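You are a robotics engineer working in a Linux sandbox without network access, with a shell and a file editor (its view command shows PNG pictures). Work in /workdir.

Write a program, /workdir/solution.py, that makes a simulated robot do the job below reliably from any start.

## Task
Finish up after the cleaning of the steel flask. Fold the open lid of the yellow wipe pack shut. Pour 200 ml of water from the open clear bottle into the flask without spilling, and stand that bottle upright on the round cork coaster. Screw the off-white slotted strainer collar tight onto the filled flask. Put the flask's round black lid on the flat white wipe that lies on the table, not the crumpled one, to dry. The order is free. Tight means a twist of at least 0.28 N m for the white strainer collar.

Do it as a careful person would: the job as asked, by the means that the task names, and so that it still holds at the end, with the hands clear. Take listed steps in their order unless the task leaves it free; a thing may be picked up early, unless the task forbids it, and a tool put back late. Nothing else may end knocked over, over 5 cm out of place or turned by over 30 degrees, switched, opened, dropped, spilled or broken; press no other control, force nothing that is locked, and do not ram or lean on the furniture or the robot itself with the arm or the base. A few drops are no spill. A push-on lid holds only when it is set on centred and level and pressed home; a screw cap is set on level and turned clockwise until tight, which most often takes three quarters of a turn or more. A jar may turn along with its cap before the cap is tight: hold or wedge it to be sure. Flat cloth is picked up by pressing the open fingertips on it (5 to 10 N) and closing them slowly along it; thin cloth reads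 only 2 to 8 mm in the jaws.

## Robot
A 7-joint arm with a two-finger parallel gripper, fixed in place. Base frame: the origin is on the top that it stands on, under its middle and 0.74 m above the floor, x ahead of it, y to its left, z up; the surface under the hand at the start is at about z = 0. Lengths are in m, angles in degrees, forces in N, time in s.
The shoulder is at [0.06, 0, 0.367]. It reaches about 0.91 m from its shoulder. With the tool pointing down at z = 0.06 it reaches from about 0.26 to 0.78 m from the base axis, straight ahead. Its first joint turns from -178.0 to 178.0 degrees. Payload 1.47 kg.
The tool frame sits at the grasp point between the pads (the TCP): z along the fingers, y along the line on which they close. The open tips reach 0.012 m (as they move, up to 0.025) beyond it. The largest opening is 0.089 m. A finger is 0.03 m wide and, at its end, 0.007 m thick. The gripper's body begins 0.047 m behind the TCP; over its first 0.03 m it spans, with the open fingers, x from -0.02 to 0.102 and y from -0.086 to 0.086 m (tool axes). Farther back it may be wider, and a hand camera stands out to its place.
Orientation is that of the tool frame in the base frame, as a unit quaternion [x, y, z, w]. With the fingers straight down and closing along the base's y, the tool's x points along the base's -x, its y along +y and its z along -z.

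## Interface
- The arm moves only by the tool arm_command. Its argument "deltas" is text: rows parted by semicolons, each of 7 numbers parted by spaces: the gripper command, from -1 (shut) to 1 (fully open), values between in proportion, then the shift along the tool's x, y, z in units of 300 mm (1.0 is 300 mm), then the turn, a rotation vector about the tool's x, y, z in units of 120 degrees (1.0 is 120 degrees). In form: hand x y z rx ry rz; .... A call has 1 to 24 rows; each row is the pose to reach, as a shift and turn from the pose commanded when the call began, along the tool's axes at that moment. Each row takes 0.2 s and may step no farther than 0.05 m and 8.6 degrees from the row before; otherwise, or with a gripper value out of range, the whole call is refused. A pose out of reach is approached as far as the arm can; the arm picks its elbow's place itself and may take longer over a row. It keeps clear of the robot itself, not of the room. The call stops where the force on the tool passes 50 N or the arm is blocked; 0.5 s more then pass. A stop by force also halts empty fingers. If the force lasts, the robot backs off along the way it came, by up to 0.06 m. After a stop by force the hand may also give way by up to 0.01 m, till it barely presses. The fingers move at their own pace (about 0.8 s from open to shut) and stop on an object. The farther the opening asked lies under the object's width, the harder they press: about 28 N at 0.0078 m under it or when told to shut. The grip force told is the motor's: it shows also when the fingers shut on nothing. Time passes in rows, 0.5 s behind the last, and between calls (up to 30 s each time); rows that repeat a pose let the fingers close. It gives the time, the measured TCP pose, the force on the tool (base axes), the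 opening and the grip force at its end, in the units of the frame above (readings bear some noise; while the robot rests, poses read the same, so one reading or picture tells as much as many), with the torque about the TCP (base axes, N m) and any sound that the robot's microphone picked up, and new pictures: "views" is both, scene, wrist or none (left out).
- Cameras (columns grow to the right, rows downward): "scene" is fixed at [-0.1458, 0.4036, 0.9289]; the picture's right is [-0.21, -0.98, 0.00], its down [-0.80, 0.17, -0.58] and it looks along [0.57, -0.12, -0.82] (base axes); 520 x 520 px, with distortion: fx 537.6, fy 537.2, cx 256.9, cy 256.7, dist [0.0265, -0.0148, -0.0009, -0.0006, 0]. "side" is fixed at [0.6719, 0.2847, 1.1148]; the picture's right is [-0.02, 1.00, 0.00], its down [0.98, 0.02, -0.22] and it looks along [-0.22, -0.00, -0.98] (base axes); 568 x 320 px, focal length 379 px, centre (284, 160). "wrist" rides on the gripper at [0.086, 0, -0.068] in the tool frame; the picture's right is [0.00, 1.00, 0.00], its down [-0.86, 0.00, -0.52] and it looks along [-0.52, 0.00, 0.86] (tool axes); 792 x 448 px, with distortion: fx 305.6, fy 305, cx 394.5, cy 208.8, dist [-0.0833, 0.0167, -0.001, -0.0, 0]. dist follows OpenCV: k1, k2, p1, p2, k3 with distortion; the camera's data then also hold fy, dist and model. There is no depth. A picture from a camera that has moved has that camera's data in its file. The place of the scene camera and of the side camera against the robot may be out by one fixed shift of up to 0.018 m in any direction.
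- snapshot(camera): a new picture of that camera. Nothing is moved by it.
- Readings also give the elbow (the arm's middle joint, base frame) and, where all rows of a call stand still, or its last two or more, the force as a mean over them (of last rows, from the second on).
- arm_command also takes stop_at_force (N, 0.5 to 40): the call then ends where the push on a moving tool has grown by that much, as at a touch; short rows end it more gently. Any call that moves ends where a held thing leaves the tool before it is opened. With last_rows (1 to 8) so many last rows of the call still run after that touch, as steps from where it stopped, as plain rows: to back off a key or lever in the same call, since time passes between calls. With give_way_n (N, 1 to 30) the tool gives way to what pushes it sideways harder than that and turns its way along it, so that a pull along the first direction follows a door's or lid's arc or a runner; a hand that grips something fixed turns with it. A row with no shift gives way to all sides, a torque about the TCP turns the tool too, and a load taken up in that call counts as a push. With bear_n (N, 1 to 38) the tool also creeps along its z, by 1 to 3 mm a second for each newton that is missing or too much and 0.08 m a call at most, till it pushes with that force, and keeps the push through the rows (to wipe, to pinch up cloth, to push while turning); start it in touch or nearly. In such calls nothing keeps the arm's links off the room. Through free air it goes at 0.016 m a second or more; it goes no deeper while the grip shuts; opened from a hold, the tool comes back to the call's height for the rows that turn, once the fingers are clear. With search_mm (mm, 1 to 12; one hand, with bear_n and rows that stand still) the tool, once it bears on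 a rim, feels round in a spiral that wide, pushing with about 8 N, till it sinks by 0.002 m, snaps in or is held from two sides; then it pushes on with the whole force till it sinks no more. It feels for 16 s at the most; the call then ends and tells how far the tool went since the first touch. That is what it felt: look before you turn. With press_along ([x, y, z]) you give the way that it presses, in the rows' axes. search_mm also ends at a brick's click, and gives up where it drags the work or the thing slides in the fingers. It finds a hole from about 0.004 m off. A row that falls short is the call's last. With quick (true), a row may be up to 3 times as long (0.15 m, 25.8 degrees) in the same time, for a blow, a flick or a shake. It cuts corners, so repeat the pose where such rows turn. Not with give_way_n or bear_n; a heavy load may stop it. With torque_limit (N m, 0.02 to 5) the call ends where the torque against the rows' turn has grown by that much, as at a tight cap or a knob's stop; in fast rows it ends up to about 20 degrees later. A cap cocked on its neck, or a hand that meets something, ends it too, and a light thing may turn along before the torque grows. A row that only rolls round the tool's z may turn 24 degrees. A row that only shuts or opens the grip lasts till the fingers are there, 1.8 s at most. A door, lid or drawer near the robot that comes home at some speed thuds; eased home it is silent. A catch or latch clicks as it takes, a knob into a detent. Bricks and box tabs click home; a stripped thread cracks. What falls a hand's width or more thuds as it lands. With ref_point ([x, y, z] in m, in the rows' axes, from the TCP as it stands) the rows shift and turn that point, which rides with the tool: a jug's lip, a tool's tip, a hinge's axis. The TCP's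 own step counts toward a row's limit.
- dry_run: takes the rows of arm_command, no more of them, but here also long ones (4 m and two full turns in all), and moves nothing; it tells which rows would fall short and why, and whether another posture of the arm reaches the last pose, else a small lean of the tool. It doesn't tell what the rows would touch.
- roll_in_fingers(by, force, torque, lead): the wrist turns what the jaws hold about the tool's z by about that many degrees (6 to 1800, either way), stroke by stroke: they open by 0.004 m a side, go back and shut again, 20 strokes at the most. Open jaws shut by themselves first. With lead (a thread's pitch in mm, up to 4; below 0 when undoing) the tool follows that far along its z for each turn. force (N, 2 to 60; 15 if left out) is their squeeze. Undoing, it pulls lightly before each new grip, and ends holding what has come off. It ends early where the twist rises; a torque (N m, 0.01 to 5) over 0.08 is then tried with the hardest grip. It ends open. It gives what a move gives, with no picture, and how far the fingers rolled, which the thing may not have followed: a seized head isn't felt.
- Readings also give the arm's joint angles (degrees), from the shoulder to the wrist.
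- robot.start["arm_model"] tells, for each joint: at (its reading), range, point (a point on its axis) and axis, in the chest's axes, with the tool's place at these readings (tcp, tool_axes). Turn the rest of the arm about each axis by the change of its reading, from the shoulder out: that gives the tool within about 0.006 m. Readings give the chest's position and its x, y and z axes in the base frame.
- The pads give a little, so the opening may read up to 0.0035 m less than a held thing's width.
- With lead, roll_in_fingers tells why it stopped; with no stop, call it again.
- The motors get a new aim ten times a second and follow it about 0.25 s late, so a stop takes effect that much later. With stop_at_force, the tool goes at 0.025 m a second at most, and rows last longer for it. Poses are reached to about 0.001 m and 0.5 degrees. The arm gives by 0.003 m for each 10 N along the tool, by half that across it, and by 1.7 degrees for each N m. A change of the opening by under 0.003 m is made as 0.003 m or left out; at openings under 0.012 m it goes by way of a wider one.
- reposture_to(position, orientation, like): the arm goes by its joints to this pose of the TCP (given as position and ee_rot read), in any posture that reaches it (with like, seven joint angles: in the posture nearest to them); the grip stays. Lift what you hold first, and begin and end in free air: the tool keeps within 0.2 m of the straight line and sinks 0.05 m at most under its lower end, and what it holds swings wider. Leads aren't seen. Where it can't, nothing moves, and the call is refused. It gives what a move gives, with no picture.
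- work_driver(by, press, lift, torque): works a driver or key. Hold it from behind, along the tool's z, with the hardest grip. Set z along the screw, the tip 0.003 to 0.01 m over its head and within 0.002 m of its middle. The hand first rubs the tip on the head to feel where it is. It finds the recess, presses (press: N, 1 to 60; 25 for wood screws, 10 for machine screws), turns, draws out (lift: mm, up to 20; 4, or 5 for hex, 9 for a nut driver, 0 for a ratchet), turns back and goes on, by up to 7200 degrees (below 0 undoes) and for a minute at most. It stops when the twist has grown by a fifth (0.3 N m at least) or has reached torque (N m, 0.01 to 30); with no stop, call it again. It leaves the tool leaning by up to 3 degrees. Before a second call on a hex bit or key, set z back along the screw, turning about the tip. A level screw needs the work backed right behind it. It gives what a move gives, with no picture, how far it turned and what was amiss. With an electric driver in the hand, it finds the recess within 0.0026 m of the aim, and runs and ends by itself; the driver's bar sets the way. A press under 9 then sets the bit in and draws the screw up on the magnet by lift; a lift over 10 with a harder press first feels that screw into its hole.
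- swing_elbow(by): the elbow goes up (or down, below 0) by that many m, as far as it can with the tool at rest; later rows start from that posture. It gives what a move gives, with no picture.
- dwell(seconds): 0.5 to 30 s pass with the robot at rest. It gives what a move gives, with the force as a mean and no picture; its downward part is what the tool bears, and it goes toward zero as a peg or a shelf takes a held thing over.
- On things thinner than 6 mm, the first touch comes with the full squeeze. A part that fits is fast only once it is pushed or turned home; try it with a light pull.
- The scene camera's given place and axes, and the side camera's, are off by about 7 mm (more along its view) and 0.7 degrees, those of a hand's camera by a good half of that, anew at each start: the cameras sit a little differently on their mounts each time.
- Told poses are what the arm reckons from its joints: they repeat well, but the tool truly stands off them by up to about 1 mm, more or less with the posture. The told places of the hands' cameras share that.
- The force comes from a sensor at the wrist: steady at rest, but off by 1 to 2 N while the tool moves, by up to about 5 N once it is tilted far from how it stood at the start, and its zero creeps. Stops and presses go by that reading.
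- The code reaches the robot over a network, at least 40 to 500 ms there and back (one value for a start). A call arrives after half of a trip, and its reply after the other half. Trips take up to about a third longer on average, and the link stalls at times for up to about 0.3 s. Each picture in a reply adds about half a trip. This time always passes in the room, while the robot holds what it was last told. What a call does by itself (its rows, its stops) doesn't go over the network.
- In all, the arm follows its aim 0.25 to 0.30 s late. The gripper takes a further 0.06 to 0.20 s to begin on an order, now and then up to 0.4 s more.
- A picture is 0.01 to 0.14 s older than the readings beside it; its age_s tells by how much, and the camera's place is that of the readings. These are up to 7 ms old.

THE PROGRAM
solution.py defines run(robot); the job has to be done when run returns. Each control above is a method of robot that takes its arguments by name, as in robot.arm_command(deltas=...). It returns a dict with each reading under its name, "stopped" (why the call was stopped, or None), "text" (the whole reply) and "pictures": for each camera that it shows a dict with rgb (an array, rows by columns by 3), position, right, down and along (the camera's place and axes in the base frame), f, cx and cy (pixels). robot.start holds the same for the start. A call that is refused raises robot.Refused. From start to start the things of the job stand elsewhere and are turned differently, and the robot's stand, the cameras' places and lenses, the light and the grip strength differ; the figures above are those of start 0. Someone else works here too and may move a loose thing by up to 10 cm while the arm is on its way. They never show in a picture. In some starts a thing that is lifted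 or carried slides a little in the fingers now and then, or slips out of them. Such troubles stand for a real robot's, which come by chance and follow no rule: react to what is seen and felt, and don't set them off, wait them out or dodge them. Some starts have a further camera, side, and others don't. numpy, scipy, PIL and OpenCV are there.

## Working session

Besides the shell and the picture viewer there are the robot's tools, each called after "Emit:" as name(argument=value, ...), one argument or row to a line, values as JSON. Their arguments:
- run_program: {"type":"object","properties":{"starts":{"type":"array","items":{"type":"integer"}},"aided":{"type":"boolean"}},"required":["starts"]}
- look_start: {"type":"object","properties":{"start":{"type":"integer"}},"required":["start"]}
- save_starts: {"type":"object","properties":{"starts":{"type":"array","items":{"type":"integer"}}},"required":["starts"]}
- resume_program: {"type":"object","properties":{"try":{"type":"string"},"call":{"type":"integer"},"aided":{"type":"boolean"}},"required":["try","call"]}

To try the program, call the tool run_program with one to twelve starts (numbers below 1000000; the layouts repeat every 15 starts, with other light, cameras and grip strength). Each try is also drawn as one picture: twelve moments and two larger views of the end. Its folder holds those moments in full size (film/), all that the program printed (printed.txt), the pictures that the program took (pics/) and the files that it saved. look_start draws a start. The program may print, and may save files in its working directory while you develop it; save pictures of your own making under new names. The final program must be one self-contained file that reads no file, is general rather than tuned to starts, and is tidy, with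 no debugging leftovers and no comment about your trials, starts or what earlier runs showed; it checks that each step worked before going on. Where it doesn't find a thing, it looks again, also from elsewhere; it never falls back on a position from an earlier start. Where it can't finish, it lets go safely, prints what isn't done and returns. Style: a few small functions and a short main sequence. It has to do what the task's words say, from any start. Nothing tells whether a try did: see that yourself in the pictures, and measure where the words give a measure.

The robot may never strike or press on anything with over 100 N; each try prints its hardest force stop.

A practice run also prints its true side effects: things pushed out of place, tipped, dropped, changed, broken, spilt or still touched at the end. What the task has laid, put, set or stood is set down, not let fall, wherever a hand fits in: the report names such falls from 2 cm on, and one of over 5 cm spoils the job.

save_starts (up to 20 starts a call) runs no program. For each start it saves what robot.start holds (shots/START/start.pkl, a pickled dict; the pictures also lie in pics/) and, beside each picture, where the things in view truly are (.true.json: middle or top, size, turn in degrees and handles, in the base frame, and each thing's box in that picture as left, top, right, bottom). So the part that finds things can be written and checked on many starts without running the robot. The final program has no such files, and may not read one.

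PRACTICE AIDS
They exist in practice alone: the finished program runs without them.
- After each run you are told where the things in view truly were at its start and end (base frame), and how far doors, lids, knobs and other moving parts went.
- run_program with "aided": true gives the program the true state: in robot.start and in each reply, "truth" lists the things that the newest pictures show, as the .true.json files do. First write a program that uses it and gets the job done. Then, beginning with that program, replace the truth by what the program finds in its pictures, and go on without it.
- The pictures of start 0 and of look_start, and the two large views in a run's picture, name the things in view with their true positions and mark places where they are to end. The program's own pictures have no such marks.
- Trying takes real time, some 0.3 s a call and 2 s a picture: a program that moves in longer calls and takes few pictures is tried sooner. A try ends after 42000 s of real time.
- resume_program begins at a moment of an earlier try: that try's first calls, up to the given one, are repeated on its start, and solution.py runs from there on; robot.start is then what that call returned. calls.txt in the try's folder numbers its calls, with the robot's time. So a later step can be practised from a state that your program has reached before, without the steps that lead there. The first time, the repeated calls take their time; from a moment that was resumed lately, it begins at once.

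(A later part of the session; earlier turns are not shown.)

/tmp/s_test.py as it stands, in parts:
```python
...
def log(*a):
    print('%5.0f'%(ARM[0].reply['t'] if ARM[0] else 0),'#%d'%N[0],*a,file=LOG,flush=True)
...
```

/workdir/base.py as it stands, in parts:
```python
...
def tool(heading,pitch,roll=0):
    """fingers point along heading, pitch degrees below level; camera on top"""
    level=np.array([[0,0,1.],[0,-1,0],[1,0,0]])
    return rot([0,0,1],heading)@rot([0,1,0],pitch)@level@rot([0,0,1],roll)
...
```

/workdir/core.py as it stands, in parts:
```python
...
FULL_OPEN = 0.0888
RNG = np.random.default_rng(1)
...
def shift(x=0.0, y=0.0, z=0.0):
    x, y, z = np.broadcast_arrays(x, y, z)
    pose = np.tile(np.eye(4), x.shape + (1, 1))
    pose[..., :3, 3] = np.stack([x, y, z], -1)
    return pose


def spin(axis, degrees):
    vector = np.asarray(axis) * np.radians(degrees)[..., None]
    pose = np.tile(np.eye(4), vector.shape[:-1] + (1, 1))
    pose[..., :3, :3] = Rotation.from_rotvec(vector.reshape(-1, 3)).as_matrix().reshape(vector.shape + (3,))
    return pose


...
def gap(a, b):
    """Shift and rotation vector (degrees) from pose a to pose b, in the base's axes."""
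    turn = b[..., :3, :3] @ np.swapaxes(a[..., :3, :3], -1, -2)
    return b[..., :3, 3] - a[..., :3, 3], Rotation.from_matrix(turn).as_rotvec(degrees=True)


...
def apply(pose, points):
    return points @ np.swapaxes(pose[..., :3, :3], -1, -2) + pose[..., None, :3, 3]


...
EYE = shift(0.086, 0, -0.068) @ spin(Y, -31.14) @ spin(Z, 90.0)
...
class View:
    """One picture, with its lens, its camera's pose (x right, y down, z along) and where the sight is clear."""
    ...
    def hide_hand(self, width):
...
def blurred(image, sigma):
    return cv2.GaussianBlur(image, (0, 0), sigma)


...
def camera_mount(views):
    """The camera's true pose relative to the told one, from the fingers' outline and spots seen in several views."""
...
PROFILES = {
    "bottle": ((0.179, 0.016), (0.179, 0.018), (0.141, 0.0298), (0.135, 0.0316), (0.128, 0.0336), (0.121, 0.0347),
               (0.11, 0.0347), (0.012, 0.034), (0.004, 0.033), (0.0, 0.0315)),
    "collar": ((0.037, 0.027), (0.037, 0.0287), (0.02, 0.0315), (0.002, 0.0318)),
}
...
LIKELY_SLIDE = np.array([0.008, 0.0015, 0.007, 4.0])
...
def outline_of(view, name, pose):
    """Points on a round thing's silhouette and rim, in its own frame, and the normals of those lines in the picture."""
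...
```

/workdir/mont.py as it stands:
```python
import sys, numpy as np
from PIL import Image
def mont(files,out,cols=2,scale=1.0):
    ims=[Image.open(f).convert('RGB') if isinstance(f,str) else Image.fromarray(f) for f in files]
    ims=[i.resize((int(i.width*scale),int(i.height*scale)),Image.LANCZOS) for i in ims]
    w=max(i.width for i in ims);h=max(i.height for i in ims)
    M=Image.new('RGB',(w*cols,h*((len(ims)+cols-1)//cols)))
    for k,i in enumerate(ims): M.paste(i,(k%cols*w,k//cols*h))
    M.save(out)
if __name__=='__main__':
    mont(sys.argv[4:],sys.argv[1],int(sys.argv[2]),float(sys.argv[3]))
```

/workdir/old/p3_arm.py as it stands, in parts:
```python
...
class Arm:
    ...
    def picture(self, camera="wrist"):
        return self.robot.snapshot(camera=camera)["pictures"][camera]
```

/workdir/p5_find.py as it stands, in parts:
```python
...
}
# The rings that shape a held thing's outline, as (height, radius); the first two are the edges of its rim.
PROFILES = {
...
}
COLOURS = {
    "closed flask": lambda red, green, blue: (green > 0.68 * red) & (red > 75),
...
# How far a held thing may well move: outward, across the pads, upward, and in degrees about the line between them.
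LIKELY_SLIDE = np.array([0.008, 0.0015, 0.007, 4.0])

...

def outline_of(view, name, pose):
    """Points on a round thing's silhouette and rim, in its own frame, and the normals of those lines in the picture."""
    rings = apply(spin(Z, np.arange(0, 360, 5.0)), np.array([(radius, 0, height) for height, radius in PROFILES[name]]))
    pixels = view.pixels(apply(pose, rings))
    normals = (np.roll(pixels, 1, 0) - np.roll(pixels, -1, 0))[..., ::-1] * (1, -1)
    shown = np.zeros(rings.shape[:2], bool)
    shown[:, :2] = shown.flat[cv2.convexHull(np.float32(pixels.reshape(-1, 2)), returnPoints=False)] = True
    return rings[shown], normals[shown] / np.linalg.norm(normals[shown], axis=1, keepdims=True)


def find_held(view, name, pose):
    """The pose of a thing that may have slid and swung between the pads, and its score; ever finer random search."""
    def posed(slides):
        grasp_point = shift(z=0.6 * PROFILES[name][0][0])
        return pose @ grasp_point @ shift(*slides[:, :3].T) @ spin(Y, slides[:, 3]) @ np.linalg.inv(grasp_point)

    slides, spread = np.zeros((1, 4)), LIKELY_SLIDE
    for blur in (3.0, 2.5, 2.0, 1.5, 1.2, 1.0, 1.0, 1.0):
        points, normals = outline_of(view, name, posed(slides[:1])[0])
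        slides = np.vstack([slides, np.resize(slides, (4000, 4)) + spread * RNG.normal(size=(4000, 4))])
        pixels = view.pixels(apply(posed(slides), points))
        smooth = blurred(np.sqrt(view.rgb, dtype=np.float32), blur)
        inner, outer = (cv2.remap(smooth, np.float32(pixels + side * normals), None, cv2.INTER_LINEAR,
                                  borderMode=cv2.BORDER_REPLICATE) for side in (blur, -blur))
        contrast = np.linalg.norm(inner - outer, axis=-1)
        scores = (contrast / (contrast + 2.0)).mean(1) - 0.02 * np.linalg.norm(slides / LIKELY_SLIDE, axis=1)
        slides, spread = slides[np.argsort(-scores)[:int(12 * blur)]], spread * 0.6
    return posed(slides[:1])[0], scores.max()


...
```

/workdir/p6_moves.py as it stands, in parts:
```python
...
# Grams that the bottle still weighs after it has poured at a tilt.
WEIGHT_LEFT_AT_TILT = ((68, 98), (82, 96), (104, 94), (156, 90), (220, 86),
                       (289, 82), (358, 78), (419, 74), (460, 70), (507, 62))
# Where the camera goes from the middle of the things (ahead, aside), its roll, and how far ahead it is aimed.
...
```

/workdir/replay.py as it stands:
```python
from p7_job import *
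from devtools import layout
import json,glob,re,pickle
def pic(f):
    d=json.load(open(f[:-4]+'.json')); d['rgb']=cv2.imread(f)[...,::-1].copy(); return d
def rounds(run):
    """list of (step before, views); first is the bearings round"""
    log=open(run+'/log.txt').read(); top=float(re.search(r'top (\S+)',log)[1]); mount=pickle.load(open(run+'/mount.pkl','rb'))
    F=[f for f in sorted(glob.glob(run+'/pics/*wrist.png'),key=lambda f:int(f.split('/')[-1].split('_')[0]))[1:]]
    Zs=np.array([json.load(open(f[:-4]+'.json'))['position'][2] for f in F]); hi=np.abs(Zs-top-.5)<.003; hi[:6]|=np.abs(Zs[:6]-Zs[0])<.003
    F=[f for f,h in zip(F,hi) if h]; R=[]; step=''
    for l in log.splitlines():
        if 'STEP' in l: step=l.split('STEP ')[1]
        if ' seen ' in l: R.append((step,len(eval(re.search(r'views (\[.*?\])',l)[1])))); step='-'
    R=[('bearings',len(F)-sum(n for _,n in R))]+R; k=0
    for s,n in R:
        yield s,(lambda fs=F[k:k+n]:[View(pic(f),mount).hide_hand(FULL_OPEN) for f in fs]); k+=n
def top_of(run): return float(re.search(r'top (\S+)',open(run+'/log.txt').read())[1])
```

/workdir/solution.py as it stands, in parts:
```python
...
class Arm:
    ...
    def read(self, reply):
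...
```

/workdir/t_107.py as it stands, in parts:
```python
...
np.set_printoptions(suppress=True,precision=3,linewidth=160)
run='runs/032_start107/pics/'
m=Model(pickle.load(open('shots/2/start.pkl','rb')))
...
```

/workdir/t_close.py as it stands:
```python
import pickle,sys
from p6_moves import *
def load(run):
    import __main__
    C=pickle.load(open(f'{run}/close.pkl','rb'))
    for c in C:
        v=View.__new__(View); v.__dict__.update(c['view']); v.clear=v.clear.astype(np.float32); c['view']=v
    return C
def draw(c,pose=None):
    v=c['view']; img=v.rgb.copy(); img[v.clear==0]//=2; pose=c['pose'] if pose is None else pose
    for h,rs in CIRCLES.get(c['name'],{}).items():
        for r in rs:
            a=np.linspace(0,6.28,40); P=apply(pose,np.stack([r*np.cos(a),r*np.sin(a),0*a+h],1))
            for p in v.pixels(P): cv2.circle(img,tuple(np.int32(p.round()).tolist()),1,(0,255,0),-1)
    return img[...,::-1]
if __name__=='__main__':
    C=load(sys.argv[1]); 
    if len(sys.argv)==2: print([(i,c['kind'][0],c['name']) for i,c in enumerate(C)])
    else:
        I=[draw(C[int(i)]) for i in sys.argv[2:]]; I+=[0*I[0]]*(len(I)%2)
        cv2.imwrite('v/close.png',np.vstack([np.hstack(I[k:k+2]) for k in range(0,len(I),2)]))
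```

View /workdir/v/sil0.png

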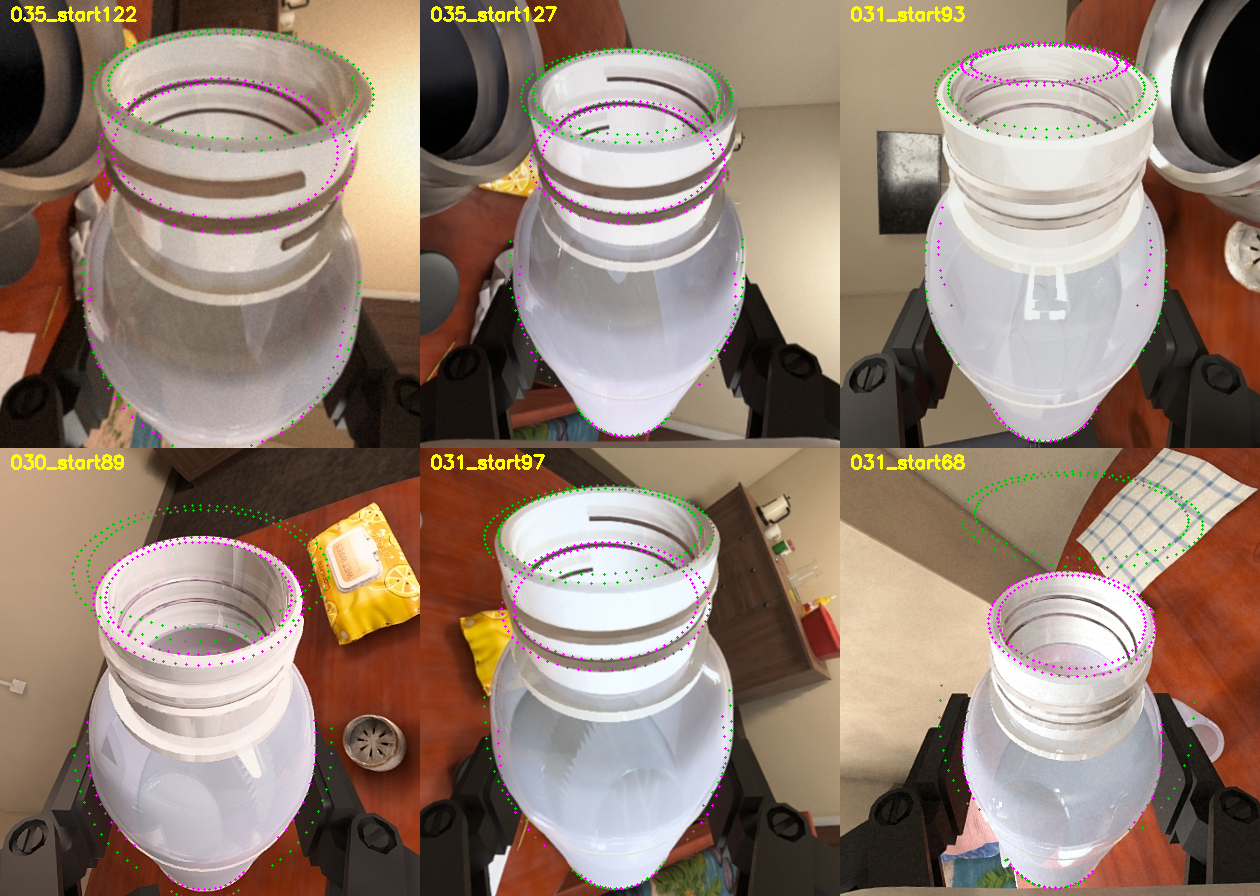

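```bash
cd /workdir && cat > t_sil1.py <<'E'
from replay import *
import t_close,sys,os
OLD=PROFILES['bottle']
NEW=((0.179,0.018),(0.176,0.018),(0.173,0.018),(0.17,0.018),(0.166,0.0183),(0.162,0.0183),(0.157,0.0183))+OLD[2:]
def sil(view,pose,prof,rim):
    rings=apply(spin(Z,np.arange(0,360,5.0)),np.array([(r,0,h) for h,r in prof])); pixels=np.float32(view.pixels(apply(pose,rings)))
    normals=(np.roll(pixels,1,0)-np.roll(pixels,-1,0))[...,::-1]*(1,-1)
    solid=np.zeros(view.clear.shape,np.uint8)
    for k in range(len(prof)-1): cv2.fillConvexPoly(solid,cv2.convexHull(np.int32(pixels[:,k:k+2].reshape(-1,2).round())),1)
    shown=cv2.remap(cv2.erode(solid,None),pixels,None,cv2.INTER_NEAREST,borderValue=1)==0
    if rim: shown[:,0]=True
    return rings[shown],normals[shown]/np.linalg.norm(normals[shown],axis=1,keepdims=True)
def posed(pose,slides):
    g=shift(z=0.6*.179); return pose@g@shift(*slides[:,:3].T)@spin(Y,slides[:,3])@np.linalg.inv(g)
VAR={'old':(None,0,0),'old+close':(None,0,11),'sil':(NEW,0,0),'sil+rim':(NEW,1,0),'sil+close':(NEW,0,11),'sil+rim+close':(NEW,1,11)}
def fit(view,pose,start,spread,blurs,n,var,S):
    prof,rim,_=VAR[var]; slides=np.array([start],float)
    for blur in blurs:
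        p=posed(pose,slides[:1])[0]
        points,normals=sil(view,p,prof,rim) if prof else outline_of(view,'bottle',p)
        slides=np.vstack([slides,np.resize(slides,(n,4))+spread*RNG.normal(size=(n,4))])
        pixels=view.pixels(apply(posed(pose,slides),points))
        inner,outer=(cv2.remap(S[blur],np.float32(pixels+side*normals),None,cv2.INTER_LINEAR,borderMode=cv2.BORDER_REPLICATE) for side in (blur,-blur))
        c=np.linalg.norm(inner-outer,axis=-1); raw=(c/(c+2)).mean(1); sc=raw-0.02*np.linalg.norm(slides/LIKELY_SLIDE,axis=1)
        o=np.argsort(-sc); slides,spread=slides[o[:int(12*blur)]],spread*.6
    return np.append(slides[0],raw[o[0]])
def smooths(view,k):
    im=cv2.morphologyEx(view.rgb,cv2.MORPH_CLOSE,cv2.getStructuringElement(cv2.MORPH_ELLIPSE,(k,k))) if k else view.rgb
    return {b:blurred(np.sqrt(im,dtype=np.float32),b) for b in (3,2.5,2,1.5,1.2,1)}
def looks(run):
    C=[c for c in t_close.load(run) if c['kind']=='slide' and c['name']=='bottle'][:5]
    hold=np.linalg.inv(C[0]['view'].tool)@C[0]['pose']
    return [(C[i]['view'],C[i]['view'].tool@hold) for i in (0,1,3,4)]
STARTS=np.array([[0,0,0,0],[0,0,0,0],[.003,0,0,1],[-.002,0,-.01,-1.5],[.009,0,-.003,6],[.002,0,-.009,-1.2],[0,0,-.022,0],[0,0,-.003,-5],[.002,0,.008,1]])
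if __name__=='__main__':
    k=int(sys.argv[1]); out=[]
    for f in sorted(glob.glob('runs/03[015]_*/close.pkl'))[k::2]:
        run=os.path.dirname(f)
        for i,(view,pose) in enumerate(looks(run)):
            R={}
            for var in VAR:
                S=smooths(view,VAR[var][2]); R[var]=np.array([fit(view,pose,s,LIKELY_SLIDE*[.3,.5,.3,.3],(2.5,2,1.5,1.2,1,1),300,var,S) for s in STARTS])
            out.append((run,i,R))
        pickle.dump(out,open('v/sil%d.pkl'%k,'wb'))
E
(OMP_NUM_THREADS=1 python3 t_sil1.py 0 > v/j0.txt 2>&1 &); OMP_NUM_THREADS=1 timeout 575 python3 t_sil1.py 1; cat v/j0.txt; pgrep -f t_sil1
cat > t_sil2.py <<'E'
import pickle,numpy as np,sys
np.set_printoptions(suppress=True,precision=1,linewidth=200)
O=pickle.load(open('v/sil0.pkl','rb'))+pickle.load(open('v/sil1.pkl','rb')); print(len(O))
top=lambda r: np.array([r[0]+.4*.179*np.radians(r[3]),r[1],r[2]])*1e3
for var in O[0][2]:
    M=[];B=[]
    for run,i,R in O:
        R=R[var]; R=R[~np.isnan(R).any(1)]; b=R[R[:,4].argmax()]; far=[r[4] for r in R if np.linalg.norm(top(r)-top(b))>4]
        M.append(b[4]-max(far+[0])); B.append([*top(b),b[3],b[4]])
    M=np.array(M);B=np.array(B).reshape(-1,4,5); jumps=np.linalg.norm(np.diff(B[...,:3],axis=1),axis=-1)
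    print('%-14s'%var,'margin pct 0/5/10/25/50',(np.percentile(M,[0,5,10,25,50])*100),'score min/med',np.percentile(B[...,4],[0,50])*100,'jumps>4mm',(jumps>4).sum(),'of',jumps.size,'median',np.median(jumps).round(2),'median pose',np.median(B[...,:4].reshape(-1,4),0).round(2).tolist())
    if var in sys.argv[1:]:
        for k,b in enumerate(B): print('  ',O[4*k][0][5:],*[x[:4] for x in b],M[4*k:4*k+4]*100)
E
python3 t_sil2.py
```

```text
14855
132
old            margin pct 0/5/10/25/50 [0.1 0.3 0.6 1.5 3.3] score min/med [30.1 41.2] jumps>4mm 32 of 99 median 1.26 median pose [1.46, 0.17, -2.63, -0.15]
old+close      margin pct 0/5/10/25/50 [0.  0.5 0.8 2.5 5.4] score min/med [19.9 35.7] jumps>4mm 23 of 99 median 0.9 median pose [2.22, 0.1, -1.44, 0.17]
sil            margin pct 0/5/10/25/50 [ 2.9  7.2 10.5 13.6 16.4] score min/med [34.4 55. ] jumps>4mm 4 of 99 median 0.69 median pose [2.29, 0.09, -1.14, 0.47]
sil+rim        margin pct 0/5/10/25/50 [ 0.3  2.   4.2  7.9 11.3] score min/med [32.5 50.4] jumps>4mm 7 of 99 median 0.71 median pose [2.43, 0.12, -1.18, 0.66]
sil+close      margin pct 0/5/10/25/50 [ 2.4  8.   9.4 13.5 18.9] score min/med [25.9 51.2] jumps>4mm 4 of 99 median 0.7 median pose [2.3, 0.09, -1.18, 0.39]
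sil+rim+close  margin pct 0/5/10/25/50 [ 0.   7.4  8.9 12.1 17.1] score min/med [23.7 45.7] jumps>4mm 3 of 99 median 0.78 median pose [2.43, 0.09, -1.15, 0.58]
```

```bash
cd /workdir && sleep 30; pgrep -f t_sil1; python3 t_sil2.py sil | cut -c1-170
```

```text
136
old            margin pct 0/5/10/25/50 [0.1 0.2 0.6 1.4 3.2] score min/med [30.1 41.3] jumps>4mm 33 of 102 median 1.26 median pose [1.22, 0.16, -2.54, -0.17]
old+close      margin pct 0/5/10/25/50 [0.  0.5 0.8 2.6 5.5] score min/med [19.9 35.8] jumps>4mm 23 of 102 median 0.88 median pose [2.17, 0.07, -1.4, 0.15]
sil            margin pct 0/5/10/25/50 [ 2.9  7.4 10.6 13.6 16.4] score min/med [34.4 55. ] jumps>4mm 4 of 102 median 0.68 median pose [2.27, 0.05, -1.13, 0.46]
   030_start68 [-0.2 -0.8 -1.1  0. ] [-0.1  0.  -1.1  0.1] [-0.2  0.2 -1.3  0. ] [-1.8 -0.5 -0.9 -0.9] [13.7 13.2 15.2 14.2]
   030_start76 [ 4.   0.8 -2.   1.2] [ 4.5  0.2 -2.2  1.3] [ 3.7  0.3 -2.9  1.1] [ 4.   0.4 -2.1  1. ] [13.9 11.1  5.4 19.9]
   030_start79 [ 2.3  0.1 -1.1  0.3] [ 2.3  0.3 -0.9  0.2] [ 2.5  0.4 -1.8  0.3] [ 2.5  0.  -1.1  0.4] [26.4 22.6 23.4 23.9]
   030_start82 [ 5.3 -0.6 -0.9  0.1] [ 5.1 -0.3 -1.2 -0. ] [ 5.6 -0.4 -1.1  0.1] [ 5.2 -0.2 -0.6  0.1] [19.9 14.6 13.4 16.5]
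   030_start87 [ 3.   0.2 -1.7  0.6] [ 3.   0.5 -1.7  0.6] [ 3.1  0.7 -1.9  0.5] [ 3.3 -0.5 -1.8  0.6] [20.8 17.4 14.4 24.7]
   031_start100 [-2.5 -0.4 -0.5 -0.1] [-2.5 -0.6 -0.8 -0. ] [-3.8 -0.4 -0.5 -1.7] [-2.1  0.  -0.7  0.1] [21.  16.7 15.  17.7]
   031_start68 [  2.5  -0.2 -22.8   0.6] [  2.3   0.1 -23.3   0.5] [  2.6   0.2 -23.7   0.6] [ -0.1  -0.7 -25.2  -1.2] [16.9 23.  18.  28.2]
   031_start91 [ 1.  -0.   0.1  0.9] [1.  0.1 0.2 0.8] [ 1.2 -0.6 -0.3  1.1] [ 1.4  0.3 -0.3  0.8] [14.9 11.4  8.4 14. ]
   031_start93 [ 4.5 -0.6 -2.8  0.9] [ 4.3  0.3 -2.6  0.8] [ 4.5  0.1 -3.   0.9] [ 5.  -0.9 -2.7  0.9] [22.3 21.4 22.1 19.1]
   031_start95 [-1.4  0.6  0.2  0.7] [-1.6  0.6 -0.4  0.6] [-2.   0.2 -0.3  0.3] [-1.6  0.2  0.6  0.5] [19.1 21.5 15.4 18.6]
   031_start97 [ 3.1 -1.1 -1.3  0.4] [ 3.6 -0.4 -1.5  0.5] [ 4.  -0.3 -1.6  0.6] [ 3.2 -0.7 -0.5  0.4] [19.2 11.  13.5 20. ]
   035_start119 [ 2.3  0.6 -0.5  1. ] [ 1.6  0.2 -0.5  0.7] [ 2.   0.4 -0.6  1. ] [ 1.9  0.5 -0.1  0.9] [12.  13.6  6.7 14.1]
   035_start121 [-1.3 -0.3 -0.6 -0.4] [-1.3 -0.4 -0.7 -0.4] [-5.6 -1.  -1.6 -3.8] [-5.1 -0.5 -1.1 -3.8] [16.9 12.5 14.7 22.7]
   035_start123 [ 4.1  0.6 -2.5  0.9] [ 3.9  0.1 -2.2  0.6] [ 4.   0.4 -2.5  0.7] [ 4.3  0.1 -1.9  0.8] [26.6 20.9 25.  16.2]
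   035_start126 [-0.9  0.4 -1.1  0.2] [-0.6  0.7 -1.7  0.1] [-0.3  0.3 -1.5  0.2] [-0.3  0.2 -1.1  0.1] [15.7 16.3 15.5 19.5]
   035_start128 [ 3.6 -0.8 -1.3  0.4] [ 3.4 -0.9 -1.7  0.5] [ 3.5 -0.5 -1.4  0.1] [ 3.4 -0.6 -0.6  0.3] [21.4 14.3 13.  16.9]
   035_start130 [-1.2 -0.6  0.9  0.1] [-1.3 -0.9  0.7 -0.2] [-1.5 -0.5  0.6 -0.3] [-1.2 -0.3  0.4 -0. ] [19.8 14.1 12.5 21.3]
   030_start71 [ 0.8  0.  -0.6  0.6] [ 0.5 -0.1 -0.6  0.8] [ 0.8 -0.1 -0.7  0.7] [ 0.9 -0.9 -0.3  0.6] [15.2 19.4 26.  15.6]
   030_start78 [ 3.1 -0.  -2.   1. ] [ 3.2  0.6 -2.   1.2] [ 3.2  0.8 -2.2  1.2] [ 3.5 -0.2 -2.2  1. ] [25.1 24.2 21.5 24.6]
   030_start80 [ 2.3  0.3 -0.7  0.8] [ 2.3  0.6 -0.7  0.9] [ 1.5  0.2 -1.   0.7] [ 2.  -0.5 -0.6  0.5] [13.9 24.5 20.4 10.8]
   030_start83 [ 2.8 -0.3 -0.4  0.2] [ 3.   0.3 -0.6  0.3] [ 2.8  0.1 -1.   0.1] [ 2.3 -0.5 -0.4  0.2] [ 9.5  9.8 11.6 14.4]
   030_start89 [ 3.4  0.3 -8.7 -0.6] [ -2.    0.4 -10.4  -5. ] [-4.1  0.8 -9.8 -7.2] [ -1.7   0.4 -10.1  -5.1] [16.3 16.4  2.9 25.1]
   031_start103 [ 5.3 -0.6 -1.3  1.1] [ 4.7 -1.  -1.1  0.8] [ 4.9 -1.  -0.7  0.8] [ 0.3 -0.3 -1.9 -1.4] [15.1 13.5  6.3 10.9]
   031_start90 [ 1.9  0.1 -3.3 -0.3] [ 2.4 -0.1 -3.9  0. ] [ 2.4 -0.2 -3.8 -0.2] [ 2.3 -0.5 -3.2 -0.2] [33.7 28.9 25.7 15.8]
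   031_start92 [ 2.2  0.2 -0.6  0.7] [ 2.5 -0.5 -0.9  0.8] [ 2.2 -0.4 -1.2  0.8] [ 3.6  0.3 -1.   0.4] [20.   7.6 10.4 21.1]
   031_start94 [ 3.7  0.2 -0.7  1.3] [ 3.8  0.5 -0.6  1.2] [ 3.6  0.5 -0.8  1.3] [ 3.8 -0.4 -0.9  1.2] [24.5 24.2 12.7 14.1]
   031_start96 [ 0.5 -1.2 -0.3  0.6] [ 0.5 -1.1 -0.3  0.6] [ 0.5 -0.9 -0.4  0.5] [-1.8 -0.5  0.5  0.1] [15.3 12.3 13.7 20.4]
   031_start99 [ 3.2  0.2 -2.4  0.4] [ 3.5  0.5 -2.5  0.5] [ 3.2  0.4 -2.6  0.3] [ 3.   0.3 -2.   0.3] [12.7 10.6 10.5 22.6]
   035_start120 [ 1.4  0.1 -2.   0.2] [ 1.1  0.1 -2.1  0.4] [ 1.7  0.3 -2.4  0.3] [ 1.6 -0.5 -1.8  0.4] [18.3 27.2 25.8 16.4]
   035_start122 [-0.3 -1.1 -0.5 -0.3] [ 0.2 -1.  -1.  -0.1] [ 1.4 -0.5 -1.4  0.6] [ 0.7 -0.2 -0.3  0.6] [19.  11.2  6.7 18.1]
   035_start124 [-1.   0.8 -0.5  0.8] [-2.6  0.6 -0.7 -0.1] [-2.3  0.2 -0.7 -0.1] [-2.2  0.5  0.   0. ] [27.6 24.2 26.8 23.2]
   035_start127 [ 2.6 -0.6 -1.3  0.5] [ 4.3 -0.8 -1.7  1. ] [ 3.7 -0.9 -1.9  0.7] [-0.3  0.2 -4.9 -1.8] [15.   5.8  5.7 15.8]
   035_start129 [ 5.2  0.5 -0.2  0.5] [ 5.6  0.5 -0.6  0.5] [ 5.   0.4 -1.1  0.3] [ 5.4  0.4 -0.3  0.5] [16.4 17.1  8.3 13.6]
   035_start131 [-2.9  0.2 -6.2 -5.1] [-3.4  0.3 -6.7 -5.2] [-3.7 -0.  -6.4 -5.4] [-6.9  0.2 -7.4 -6.4] [19.7 16.4 18.4 18.9]
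sil+rim        margin pct 0/5/10/25/50 [ 0.3  2.   4.3  7.9 11.3] score min/med [32.5 50.3] jumps>4mm 7 of 102 median 0.7 median pose [2.37, 0.07, -1.11, 0.61]
sil+close      margin pct 0/5/10/25/50 [ 2.4  8.   9.4 13.5 18.9] score min/med [25.9 51.2] jumps>4mm 4 of 102 median 0.67 median pose [2.27, 0.03, -1.17, 0.38]
sil+rim+close  margin pct 0/5/10/25/50 [ 0.   7.4  8.7 12.1 17. ] score min/med [23.7 45.7] jumps>4mm 3 of 102 median 0.77 median pose [2.35, 0.05, -1.14, 0.56]
```

```bash
cd /workdir && python3 - <<'E'
s=open('p5_find.py').read()
a=s.index('# The rings that shape a held'); b=s.index('COLOURS = {')
s=s[:a]+'''# The rings that shape a held thing's outline, from the top down, as (height, radius).
PROFILES = {
    "bottle": ((0.179, 0.018), (0.176, 0.018), (0.173, 0.018), (0.17, 0.018), (0.166, 0.0183), (0.162, 0.0183),
               (0.157, 0.0183), (0.141, 0.0298), (0.135, 0.0316), (0.128, 0.0336), (0.121, 0.0347), (0.11, 0.0347),
               (0.012, 0.034), (0.004, 0.033), (0.0, 0.0315)),
    "collar": ((0.037, 0.027), (0.037, 0.0287), (0.02, 0.0315), (0.002, 0.0318)),
}
'''+s[b:]
a=s.index('def outline_of'); b=s.index('def find_held')
s=s[:a]+'''def outline_of(view, name, pose):
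    """Points on a round thing's silhouette, in its own frame, and their normals in the picture.

    The collar's rim counts all round; the bottle's does not, as its thread looks much the same.
    """
    rings = apply(spin(Z, np.arange(0, 360, 5.0)), np.array([(radius, 0, height) for height, radius in PROFILES[name]]))
    pixels, solid = np.float32(view.pixels(apply(pose, rings))), np.zeros(view.clear.shape, np.uint8)
    for ring in range(len(PROFILES[name]) - 1):
        cv2.fillConvexPoly(solid, cv2.convexHull(np.int32(pixels[:, ring:ring + 2].reshape(-1, 2).round())), 1)
    shown = cv2.remap(cv2.erode(solid, None), pixels, None, cv2.INTER_NEAREST, borderValue=1) == 0
    shown[:, :2] |= name == "collar"
    normals = (np.roll(pixels, 1, 0) - np.roll(pixels, -1, 0))[shown][:, ::-1] * (1, -1)
    return rings[shown], normals / np.linalg.norm(normals, axis=1, keepdims=True)


'''+s[b:]
open('p5_find.py','w').write(s)
E
cat > t_sil3.py <<'E'
from replay import *
import t_close,sys,os,importlib.util
from t_sil1 import looks
sp=importlib.util.spec_from_file_location('o','old/v038/solution.py'); OLD=importlib.util.module_from_spec(sp); sp.loader.exec_module(OLD)
k=int(sys.argv[1]); out=[]
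for f in sorted(glob.glob('runs/03[015]_*/close.pkl'))[k::2]:
    run=os.path.dirname(f); C=[c for c in t_close.load(run) if c['kind']=='slide']; d=dict(run=run)
    L=looks(run); d['bottle']=[(p,[find_held(v,'bottle',p) for _ in range(3)]) for v,p in L]
    d['oldhold']=C[4]['view'].tool, C[4]['pose'], C[3]['view'].tool
    v,_=L[1]; true=max(d['bottle'][1][1],key=lambda r:r[1])[0]
    d['capture']=[(true,find_held(v,'bottle',true@o)) for o in (shift(z=.02),shift(z=.03),shift(z=.04),shift(z=-.02),shift(z=.107)@spin(Y,10.)@shift(z=-.107))]
    c=[c for c in C if c['name']=='collar']
    if c: c=c[0]; d['collar']=(OLD.find_held(c['view'],'collar',c['pose']),find_held(c['view'],'collar',c['pose']))
    out.append(d); pickle.dump(out,open('v/sil3_%d.pkl'%k,'wb'))
E
(OMP_NUM_THREADS=1 python3 t_sil3.py 0 > v/j0.txt 2>&1 &); OMP_NUM_THREADS=1 timeout 570 python3 t_sil3.py 1; cat v/j0.txt; pgrep -f t_sil3
```

```text
14899
```

```bash
cd /workdir && while pgrep -f t_sil3.py >/dev/null; do sleep 5; done; cat > t_sil4.py <<'E'
from replay import *
np.set_printoptions(suppress=True,precision=1,linewidth=200)
O=pickle.load(open('v/sil3_0.pkl','rb'))+pickle.load(open('v/sil3_1.pkl','rb')); print(len(O))
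topd=lambda a,b,h=.179:((np.linalg.inv(a)@b@(0,0,h,1))[:3]-(0,0,h))*1e3
tilt=lambda p:np.degrees(np.arccos(p[2,2]))
sp=[];cap=[];col=[];D=[]
for d in O:
    for i,(p,R) in enumerate(d['bottle']):
        b=max(R,key=lambda r:r[1]); e=max(np.linalg.norm(topd(b[0],r[0])) for r in R); sp.append(e)
        if e>1.5: print('spread',d['run'],i,[(topd(p,r[0]),round(float(r[1]),2)) for r in R])
    cap.append([(np.linalg.norm(topd(t,r[0])),r[1]) for t,r in d['capture']])
    if 'collar' in d: (a,sa),(b,sb)=d['collar']; col.append([*topd(a,b,0.),gap(np.eye(4),np.linalg.inv(a)@b)[1][1],sa*100,sb*100])
    # tilt at the third look: new fit against the hold that was used
    used=d['oldhold'][2]@np.linalg.inv(d['oldhold'][0])@d['oldhold'][1]; new=max(d['bottle'][2][1],key=lambda r:r[1])[0]
    L=[l for l in open(d['run']+'/log.txt') if re.search('WEIGHT|TIP from|pour end',l)]; i=next(k for k,l in enumerate(L) if 'TIP' in l)
    left,cmd=map(float,re.search(r'to (\S+) tilt (\S+)',L[i]).groups()); th=float(re.search(r'by hold (\S+)',L[i+1])[1]); w=float(L[i+2].split()[-1])
    D.append([tilt(new)-tilt(used),th-cmd,w-left,left])
print('spread pct',np.percentile(sp,[50,90,99,100]))
cap=np.array(cap); print('captured',(cap[...,0]<2).mean(0)*100); 
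for j in range(5): print(' missed scores',np.sort(cap[cap[:,j,0]>=2,j,1])[::-1][:12]*100,'err',np.sort(cap[cap[:,j,0]>=2,j,0])[::-1][:6])
col=np.array(col); print('collar mean',col.mean(0),'max',np.abs(col).max(0),'min score',col[:,-1].min())
D=np.array(D); np.set_printoptions(precision=2); print('dtilt mean %.2f sd %.2f'%(D[:,0].mean(),D[:,0].std()))
print('resid sd %.1f'%D[:,2].std(),'after arm err %.1f'%(D[:,2]+13*D[:,1]).std(),'after new hold too %.1f'%(D[:,2]+13*(D[:,1]+D[:,0])).std(),'only new hold: mean %.1f sd %.1f'%((D[:,2]+13*D[:,0]).mean(),(D[:,2]+13*D[:,0]).std()))
E
python3 t_sil4.py
```

```text
34
spread runs/031_start100 2 [(array([-3.6, -0.5, -0.5]), 0.44), (array([-1.6, -0.5, -0.8]), 0.44), (array([-1.7, -0.6, -0.7]), 0.47)]
spread runs/035_start122 1 [(array([ 0.3, -1. , -1. ]), 0.41), (array([ 1.5, -0.8, -1.1]), 0.41), (array([-0.1, -1. , -1.1]), 0.4)]
spread runs/035_start124 3 [(array([-0.4,  0.4, -0.4]), 0.6), (array([-2.2,  0.5, -0. ]), 0.6), (array([-2.2,  0.5, -0. ]), 0.6)]
spread pct [0.1 0.3 1.8 1.9]
captured [100.   94.1  26.5 100.   94.1]
 missed scores [] err []
 missed scores [38.  27.4] err [18.4 13.2]
 missed scores [38.3 37.4 37.  35.8 32.9 31.8 31.3 31.1 29.6 29.5 29.  28.2] err [38.5 37.4 33.1 29.5 29.2 28.8]
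 missed scores [] err []
 missed scores [43.4 36.8] err [10.5  8.7]
collar mean [ 0.  -0.   0.  -0.  49.2 49.4] max [ 0.2  0.1  0.2  0.3 56.6 57. ] min score 42.44817529269995
dtilt mean 0.16 sd 0.22
resid sd 7.1 after arm err 6.0 after new hold too 6.0 only new hold: mean 2.5 sd 7.1
```

```bash
cd /workdir && grep -n "LIKELY_SLIDE = " p5_find.py && sed -i 's/LIKELY_SLIDE = np.array(\[0.008, 0.0015, 0.007, 4.0\])/LIKELY_SLIDE = np.array([0.008, 0.0015, 0.012, 4.5])/' p5_find.py && python3 - <<'E'
s=open('p6_moves.py').read()
old='''((68, 98), (82, 96), (104, 94), (156, 90), (220, 86),
                       (289, 82), (358, 78), (419, 74), (460, 70), (507, 62))'''
new='''((70, 98), (84, 96), (106, 94), (158, 90), (222, 86),
                       (291, 82), (360, 78), (421, 74), (462, 70), (509, 62))'''
assert old in s; open('p6_moves.py','w').write(s.replace(old,new))
E
(OMP_NUM_THREADS=1 python3 t_sil3.py 0 > v/j0.txt 2>&1 &); OMP_NUM_THREADS=1 timeout 540 python3 t_sil3.py 1; while pgrep -f "t_sil3.py 0" >/dev/null; do sleep 3; done; cat v/j0.txt; python3 t_sil4.py
```

```text
32:LIKELY_SLIDE = np.array([0.008, 0.0015, 0.007, 4.0])
34
spread runs/035_start124 3 [(array([-0.3,  0.3, -0.4]), 0.6), (array([-2.2,  0.5, -0. ]), 0.6), (array([-0.3,  0.3, -0.4]), 0.6)]
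spread pct [0.1 0.3 1.2 2. ]
captured [100.  100.  100.  100.   97.1]
 missed scores [] err []
 missed scores [] err []
 missed scores [] err []
 missed scores [] err []
 missed scores [35.] err [10.2]
collar mean [ 0.   0.   0.  -0.  49.2 49.5] max [ 0.2  0.1  0.2  0.3 56.6 57. ] min score 42.52921155894419
dtilt mean 0.17 sd 0.21
resid sd 7.1 after arm err 6.0 after new hold too 6.0 only new hold: mean 2.5 sd 7.1
```

```bash
cd /workdir; cat > t_sil5.py <<'E'
from replay import *
import sys
np.set_printoptions(suppress=True,precision=1,linewidth=220)
topd=lambda a,b,h=.179:((np.linalg.inv(a)@b@(0,0,h,1))[:3]-(0,0,h))*1e3
for run in sorted(glob.glob('runs/03[268]_*'))[int(sys.argv[1])::2]:
    N=sorted(int(f.split('/')[-1].split('_')[0]) for f in glob.glob(run+'/pics/*wrist.png'))[1:]; P=lambda n:pic(run+'/pics/%03d_wrist.png'%n)
    g=next(i for i in range(len(N)) if N[i+1]-N[i]>80)
    m=camera_mount([View(P(n)).hide_hand(FULL_OPEN) for n in N[6:12]])
    goal=View(P(N[g]),m).told@np.linalg.inv(EYE)@shift(z=.06); foot=goal@shift(z=.006)@np.eye(4); foot[2,3]-=.097
    hold0=np.linalg.inv(goal)@shift(*foot[:3,3])@spin(Z,np.degrees(np.arctan2(goal[1,2],goal[0,2]))); out=[]
    for rep in range(2):
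        hold=hold0; row=[]
        for n in N[g+1:g+6]:
            v=View(P(n),m); T=v.told@np.linalg.inv(EYE); r,s=find_held(v,'bottle',T@hold); hold=np.linalg.inv(T)@r; row.append([*topd(hold0,hold),gap(np.eye(4),np.linalg.inv(hold0)@hold)[1][1],s*100])
        out.append(row)
    o=np.array(out); print(run[5:],'first',o[0,0,:4],'max jump %.1f'%np.linalg.norm(np.diff(o[...,:3],axis=1),axis=-1).max(),'swing range %.1f'%np.ptp(o[...,3]),'rep diff %.1f'%np.linalg.norm(o[0,:,:3]-o[1,:,:3],axis=-1).max(),'min score %.0f'%o[...,4].min(),flush=True)
E
(OMP_NUM_THREADS=1 python3 t_sil5.py 0 > v/j0.txt 2>&1 &); OMP_NUM_THREADS=1 timeout 540 python3 t_sil5.py 1 > v/j1.txt 2>&1; while pgrep -f "t_sil5.py 0" >/dev/null; do sleep 3; done; sort v/j0.txt v/j1.txt
```

```text
032_start104 first [ 2.4  0.  -0.3  0.8] max jump 0.3 swing range 0.1 rep diff 0.1 min score 48
032_start105 first [-1.3  0.1 -5.6 -0. ] max jump 0.2 swing range 0.2 rep diff 0.1 min score 60
032_start106 first [ 1.1  0.4 -4.2 -1.1] max jump 0.6 swing range 0.3 rep diff 0.1 min score 56
032_start107 first [-1.7 -0.1 -0.3 -1. ] max jump 19.8 swing range 0.4 rep diff 0.1 min score 24
032_start108 first [-3.4 -0.6 -1.4  0.6] max jump 5.5 swing range 7.1 rep diff 0.0 min score 48
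032_start109 first [ 1.2 -0.1 -1.3  1. ] max jump 0.2 swing range 0.2 rep diff 0.2 min score 50
032_start110 first [ 0.7 -0.1 -2.3  0.9] max jump 1.9 swing range 1.6 rep diff 0.7 min score 48
032_start112 first [ 4.  -0.  -3.3  0.7] max jump 0.2 swing range 0.2 rep diff 0.1 min score 59
032_start113 first [ 2.7  0.3 -2.5 -0.6] max jump 0.9 swing range 0.6 rep diff 0.7 min score 40
032_start116 first [ 3.9 -0.3 -1.2  1.3] max jump 0.5 swing range 0.3 rep diff 0.5 min score 48
032_start117 first [ 0.4 -0.1 -2.4  0.5] max jump 6.4 swing range 1.6 rep diff 0.2 min score 52
032_start118 first [ 3.6 -0.1 -2.7  0.8] max jump 0.2 swing range 0.1 rep diff 0.1 min score 47
036_start132 first [-3.3 -0.4 -1.2 -2.1] max jump 1.4 swing range 1.8 rep diff 1.9 min score 43
036_start133 first [ 4.3 -0.2 -3.9  1. ] max jump 1.3 swing range 1.3 rep diff 0.1 min score 46
036_start134 first [-10.1  -0.2 -16.3  -7.3] max jump 0.4 swing range 0.7 rep diff 0.4 min score 61
036_start135 first [ 3.3  0.1 -2.2  0.9] max jump 0.3 swing range 0.2 rep diff 0.1 min score 55
036_start136 first [ 0.2 -0.1 -0.  -0.6] max jump 0.5 swing range 0.4 rep diff 0.2 min score 35
036_start137 first [  1.1  -0.1 -13.2  -0.1] max jump 0.3 swing range 0.4 rep diff 0.4 min score 47
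036_start138 first [-0.2 -0.2 -1.3 -0.6] max jump 0.2 swing range 0.3 rep diff 0.3 min score 47
036_start139 first [ 3.   0.1 -2.3  1.2] max jump 0.5 swing range 0.4 rep diff 0.2 min score 54
036_start140 first [ 1.2 -0.3 -6.2 -0.7] max jump 0.1 swing range 0.1 rep diff 0.1 min score 56
036_start141 first [ 5.4 -0.3 -1.5  0.6] max jump 0.3 swing range 0.1 rep diff 0.2 min score 44
036_start142 first [ 1.3  0.1 -0.5  1. ] max jump 2.2 swing range 1.8 rep diff 0.3 min score 54
036_start143 first [ 2.8 -0.3 -0.7  1. ] max jump 0.5 swing range 0.3 rep diff 0.3 min score 52
038_start144 first [ 3.  -0.1 -1.   0.6] max jump 0.3 swing range 0.1 rep diff 0.3 min score 47
038_start145 first [ 0.6 -0.3 -0.7 -0.2] max jump 0.3 swing range 0.3 rep diff 0.1 min score 50
038_start146 first [ 1.   0.1 -2.6  0.4] max jump 0.2 swing range 0.2 rep diff 0.1 min score 52
038_start147 first [ 3.7  0.1 -1.9  1.1] max jump 0.2 swing range 0.2 rep diff 0.1 min score 51
038_start148 first [-0.9 -0.3 -0.6 -0.1] max jump 0.3 swing range 0.3 rep diff 0.1 min score 46
038_start149 first [ 2.   0.  -3.   0.7] max jump 0.6 swing range 0.3 rep diff 0.2 min score 47
038_start150 first [-1.9 -0.4 -1.9  0.8] max jump 0.3 swing range 0.4 rep diff 0.1 min score 55
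038_start152 first [-2.6 -0.3 -4.7 -2.7] max jump 3.4 swing range 2.2 rep diff 0.1 min score 47
038_start153 first [ 5.6  0.2 -2.5  0.6] max jump 1.0 swing range 0.4 rep diff 0.6 min score 47
038_start155 first [-0.7 -0.4 -3.   0.3] max jump 0.8 swing range 0.3 rep diff 0.3 min score 53
038_start157 first [-0.7 -0.5 -2.7 -0.3] max jump 0.4 swing range 0.3 rep diff 0.2 min score 53
038_start158 first [ 3.2 -0.3 -1.9  1. ] max jump 1.0 swing range 0.2 rep diff 0.1 min score 46
```

```bash
cd /workdir && cat > t_sil6.py <<'E'
from replay import *
import mont
ims=[]
for run in ('runs/032_start107','runs/032_start108','runs/032_start117','runs/036_start134'):
    N=sorted(int(f.split('/')[-1].split('_')[0]) for f in glob.glob(run+'/pics/*wrist.png'))[1:]; P=lambda n:pic(run+'/pics/%03d_wrist.png'%n)
    g=next(i for i in range(len(N)) if N[i+1]-N[i]>80)
    m=camera_mount([View(P(n)).hide_hand(FULL_OPEN) for n in N[6:12]])
    goal=View(P(N[g]),m).told@np.linalg.inv(EYE)@shift(z=.06); foot=goal@shift(z=.006)@np.eye(4); foot[2,3]-=.097
    hold=np.linalg.inv(goal)@shift(*foot[:3,3])@spin(Z,np.degrees(np.arctan2(goal[1,2],goal[0,2])))
    for n in N[g+1:g+6]:
        v=View(P(n),m); T=v.told@np.linalg.inv(EYE); r,s=find_held(v,'bottle',T@hold); hold=np.linalg.inv(T)@r; im=v.rgb.copy()
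        for x,y in v.pixels(apply(r,outline_of(v,'bottle',r)[0])): cv2.circle(im,(int(x),int(y)),2,(0,220,0),-1)
        cv2.putText(im,'%s #%d %.2f'%(run[-3:],n,s),(200,20),0,.7,(255,255,0),2); ims.append(im[:,190:610])
mont.mont(ims,'v/sil6.png',5,.7)
E
python3 t_sil6.py
```

```text
(no output)
```

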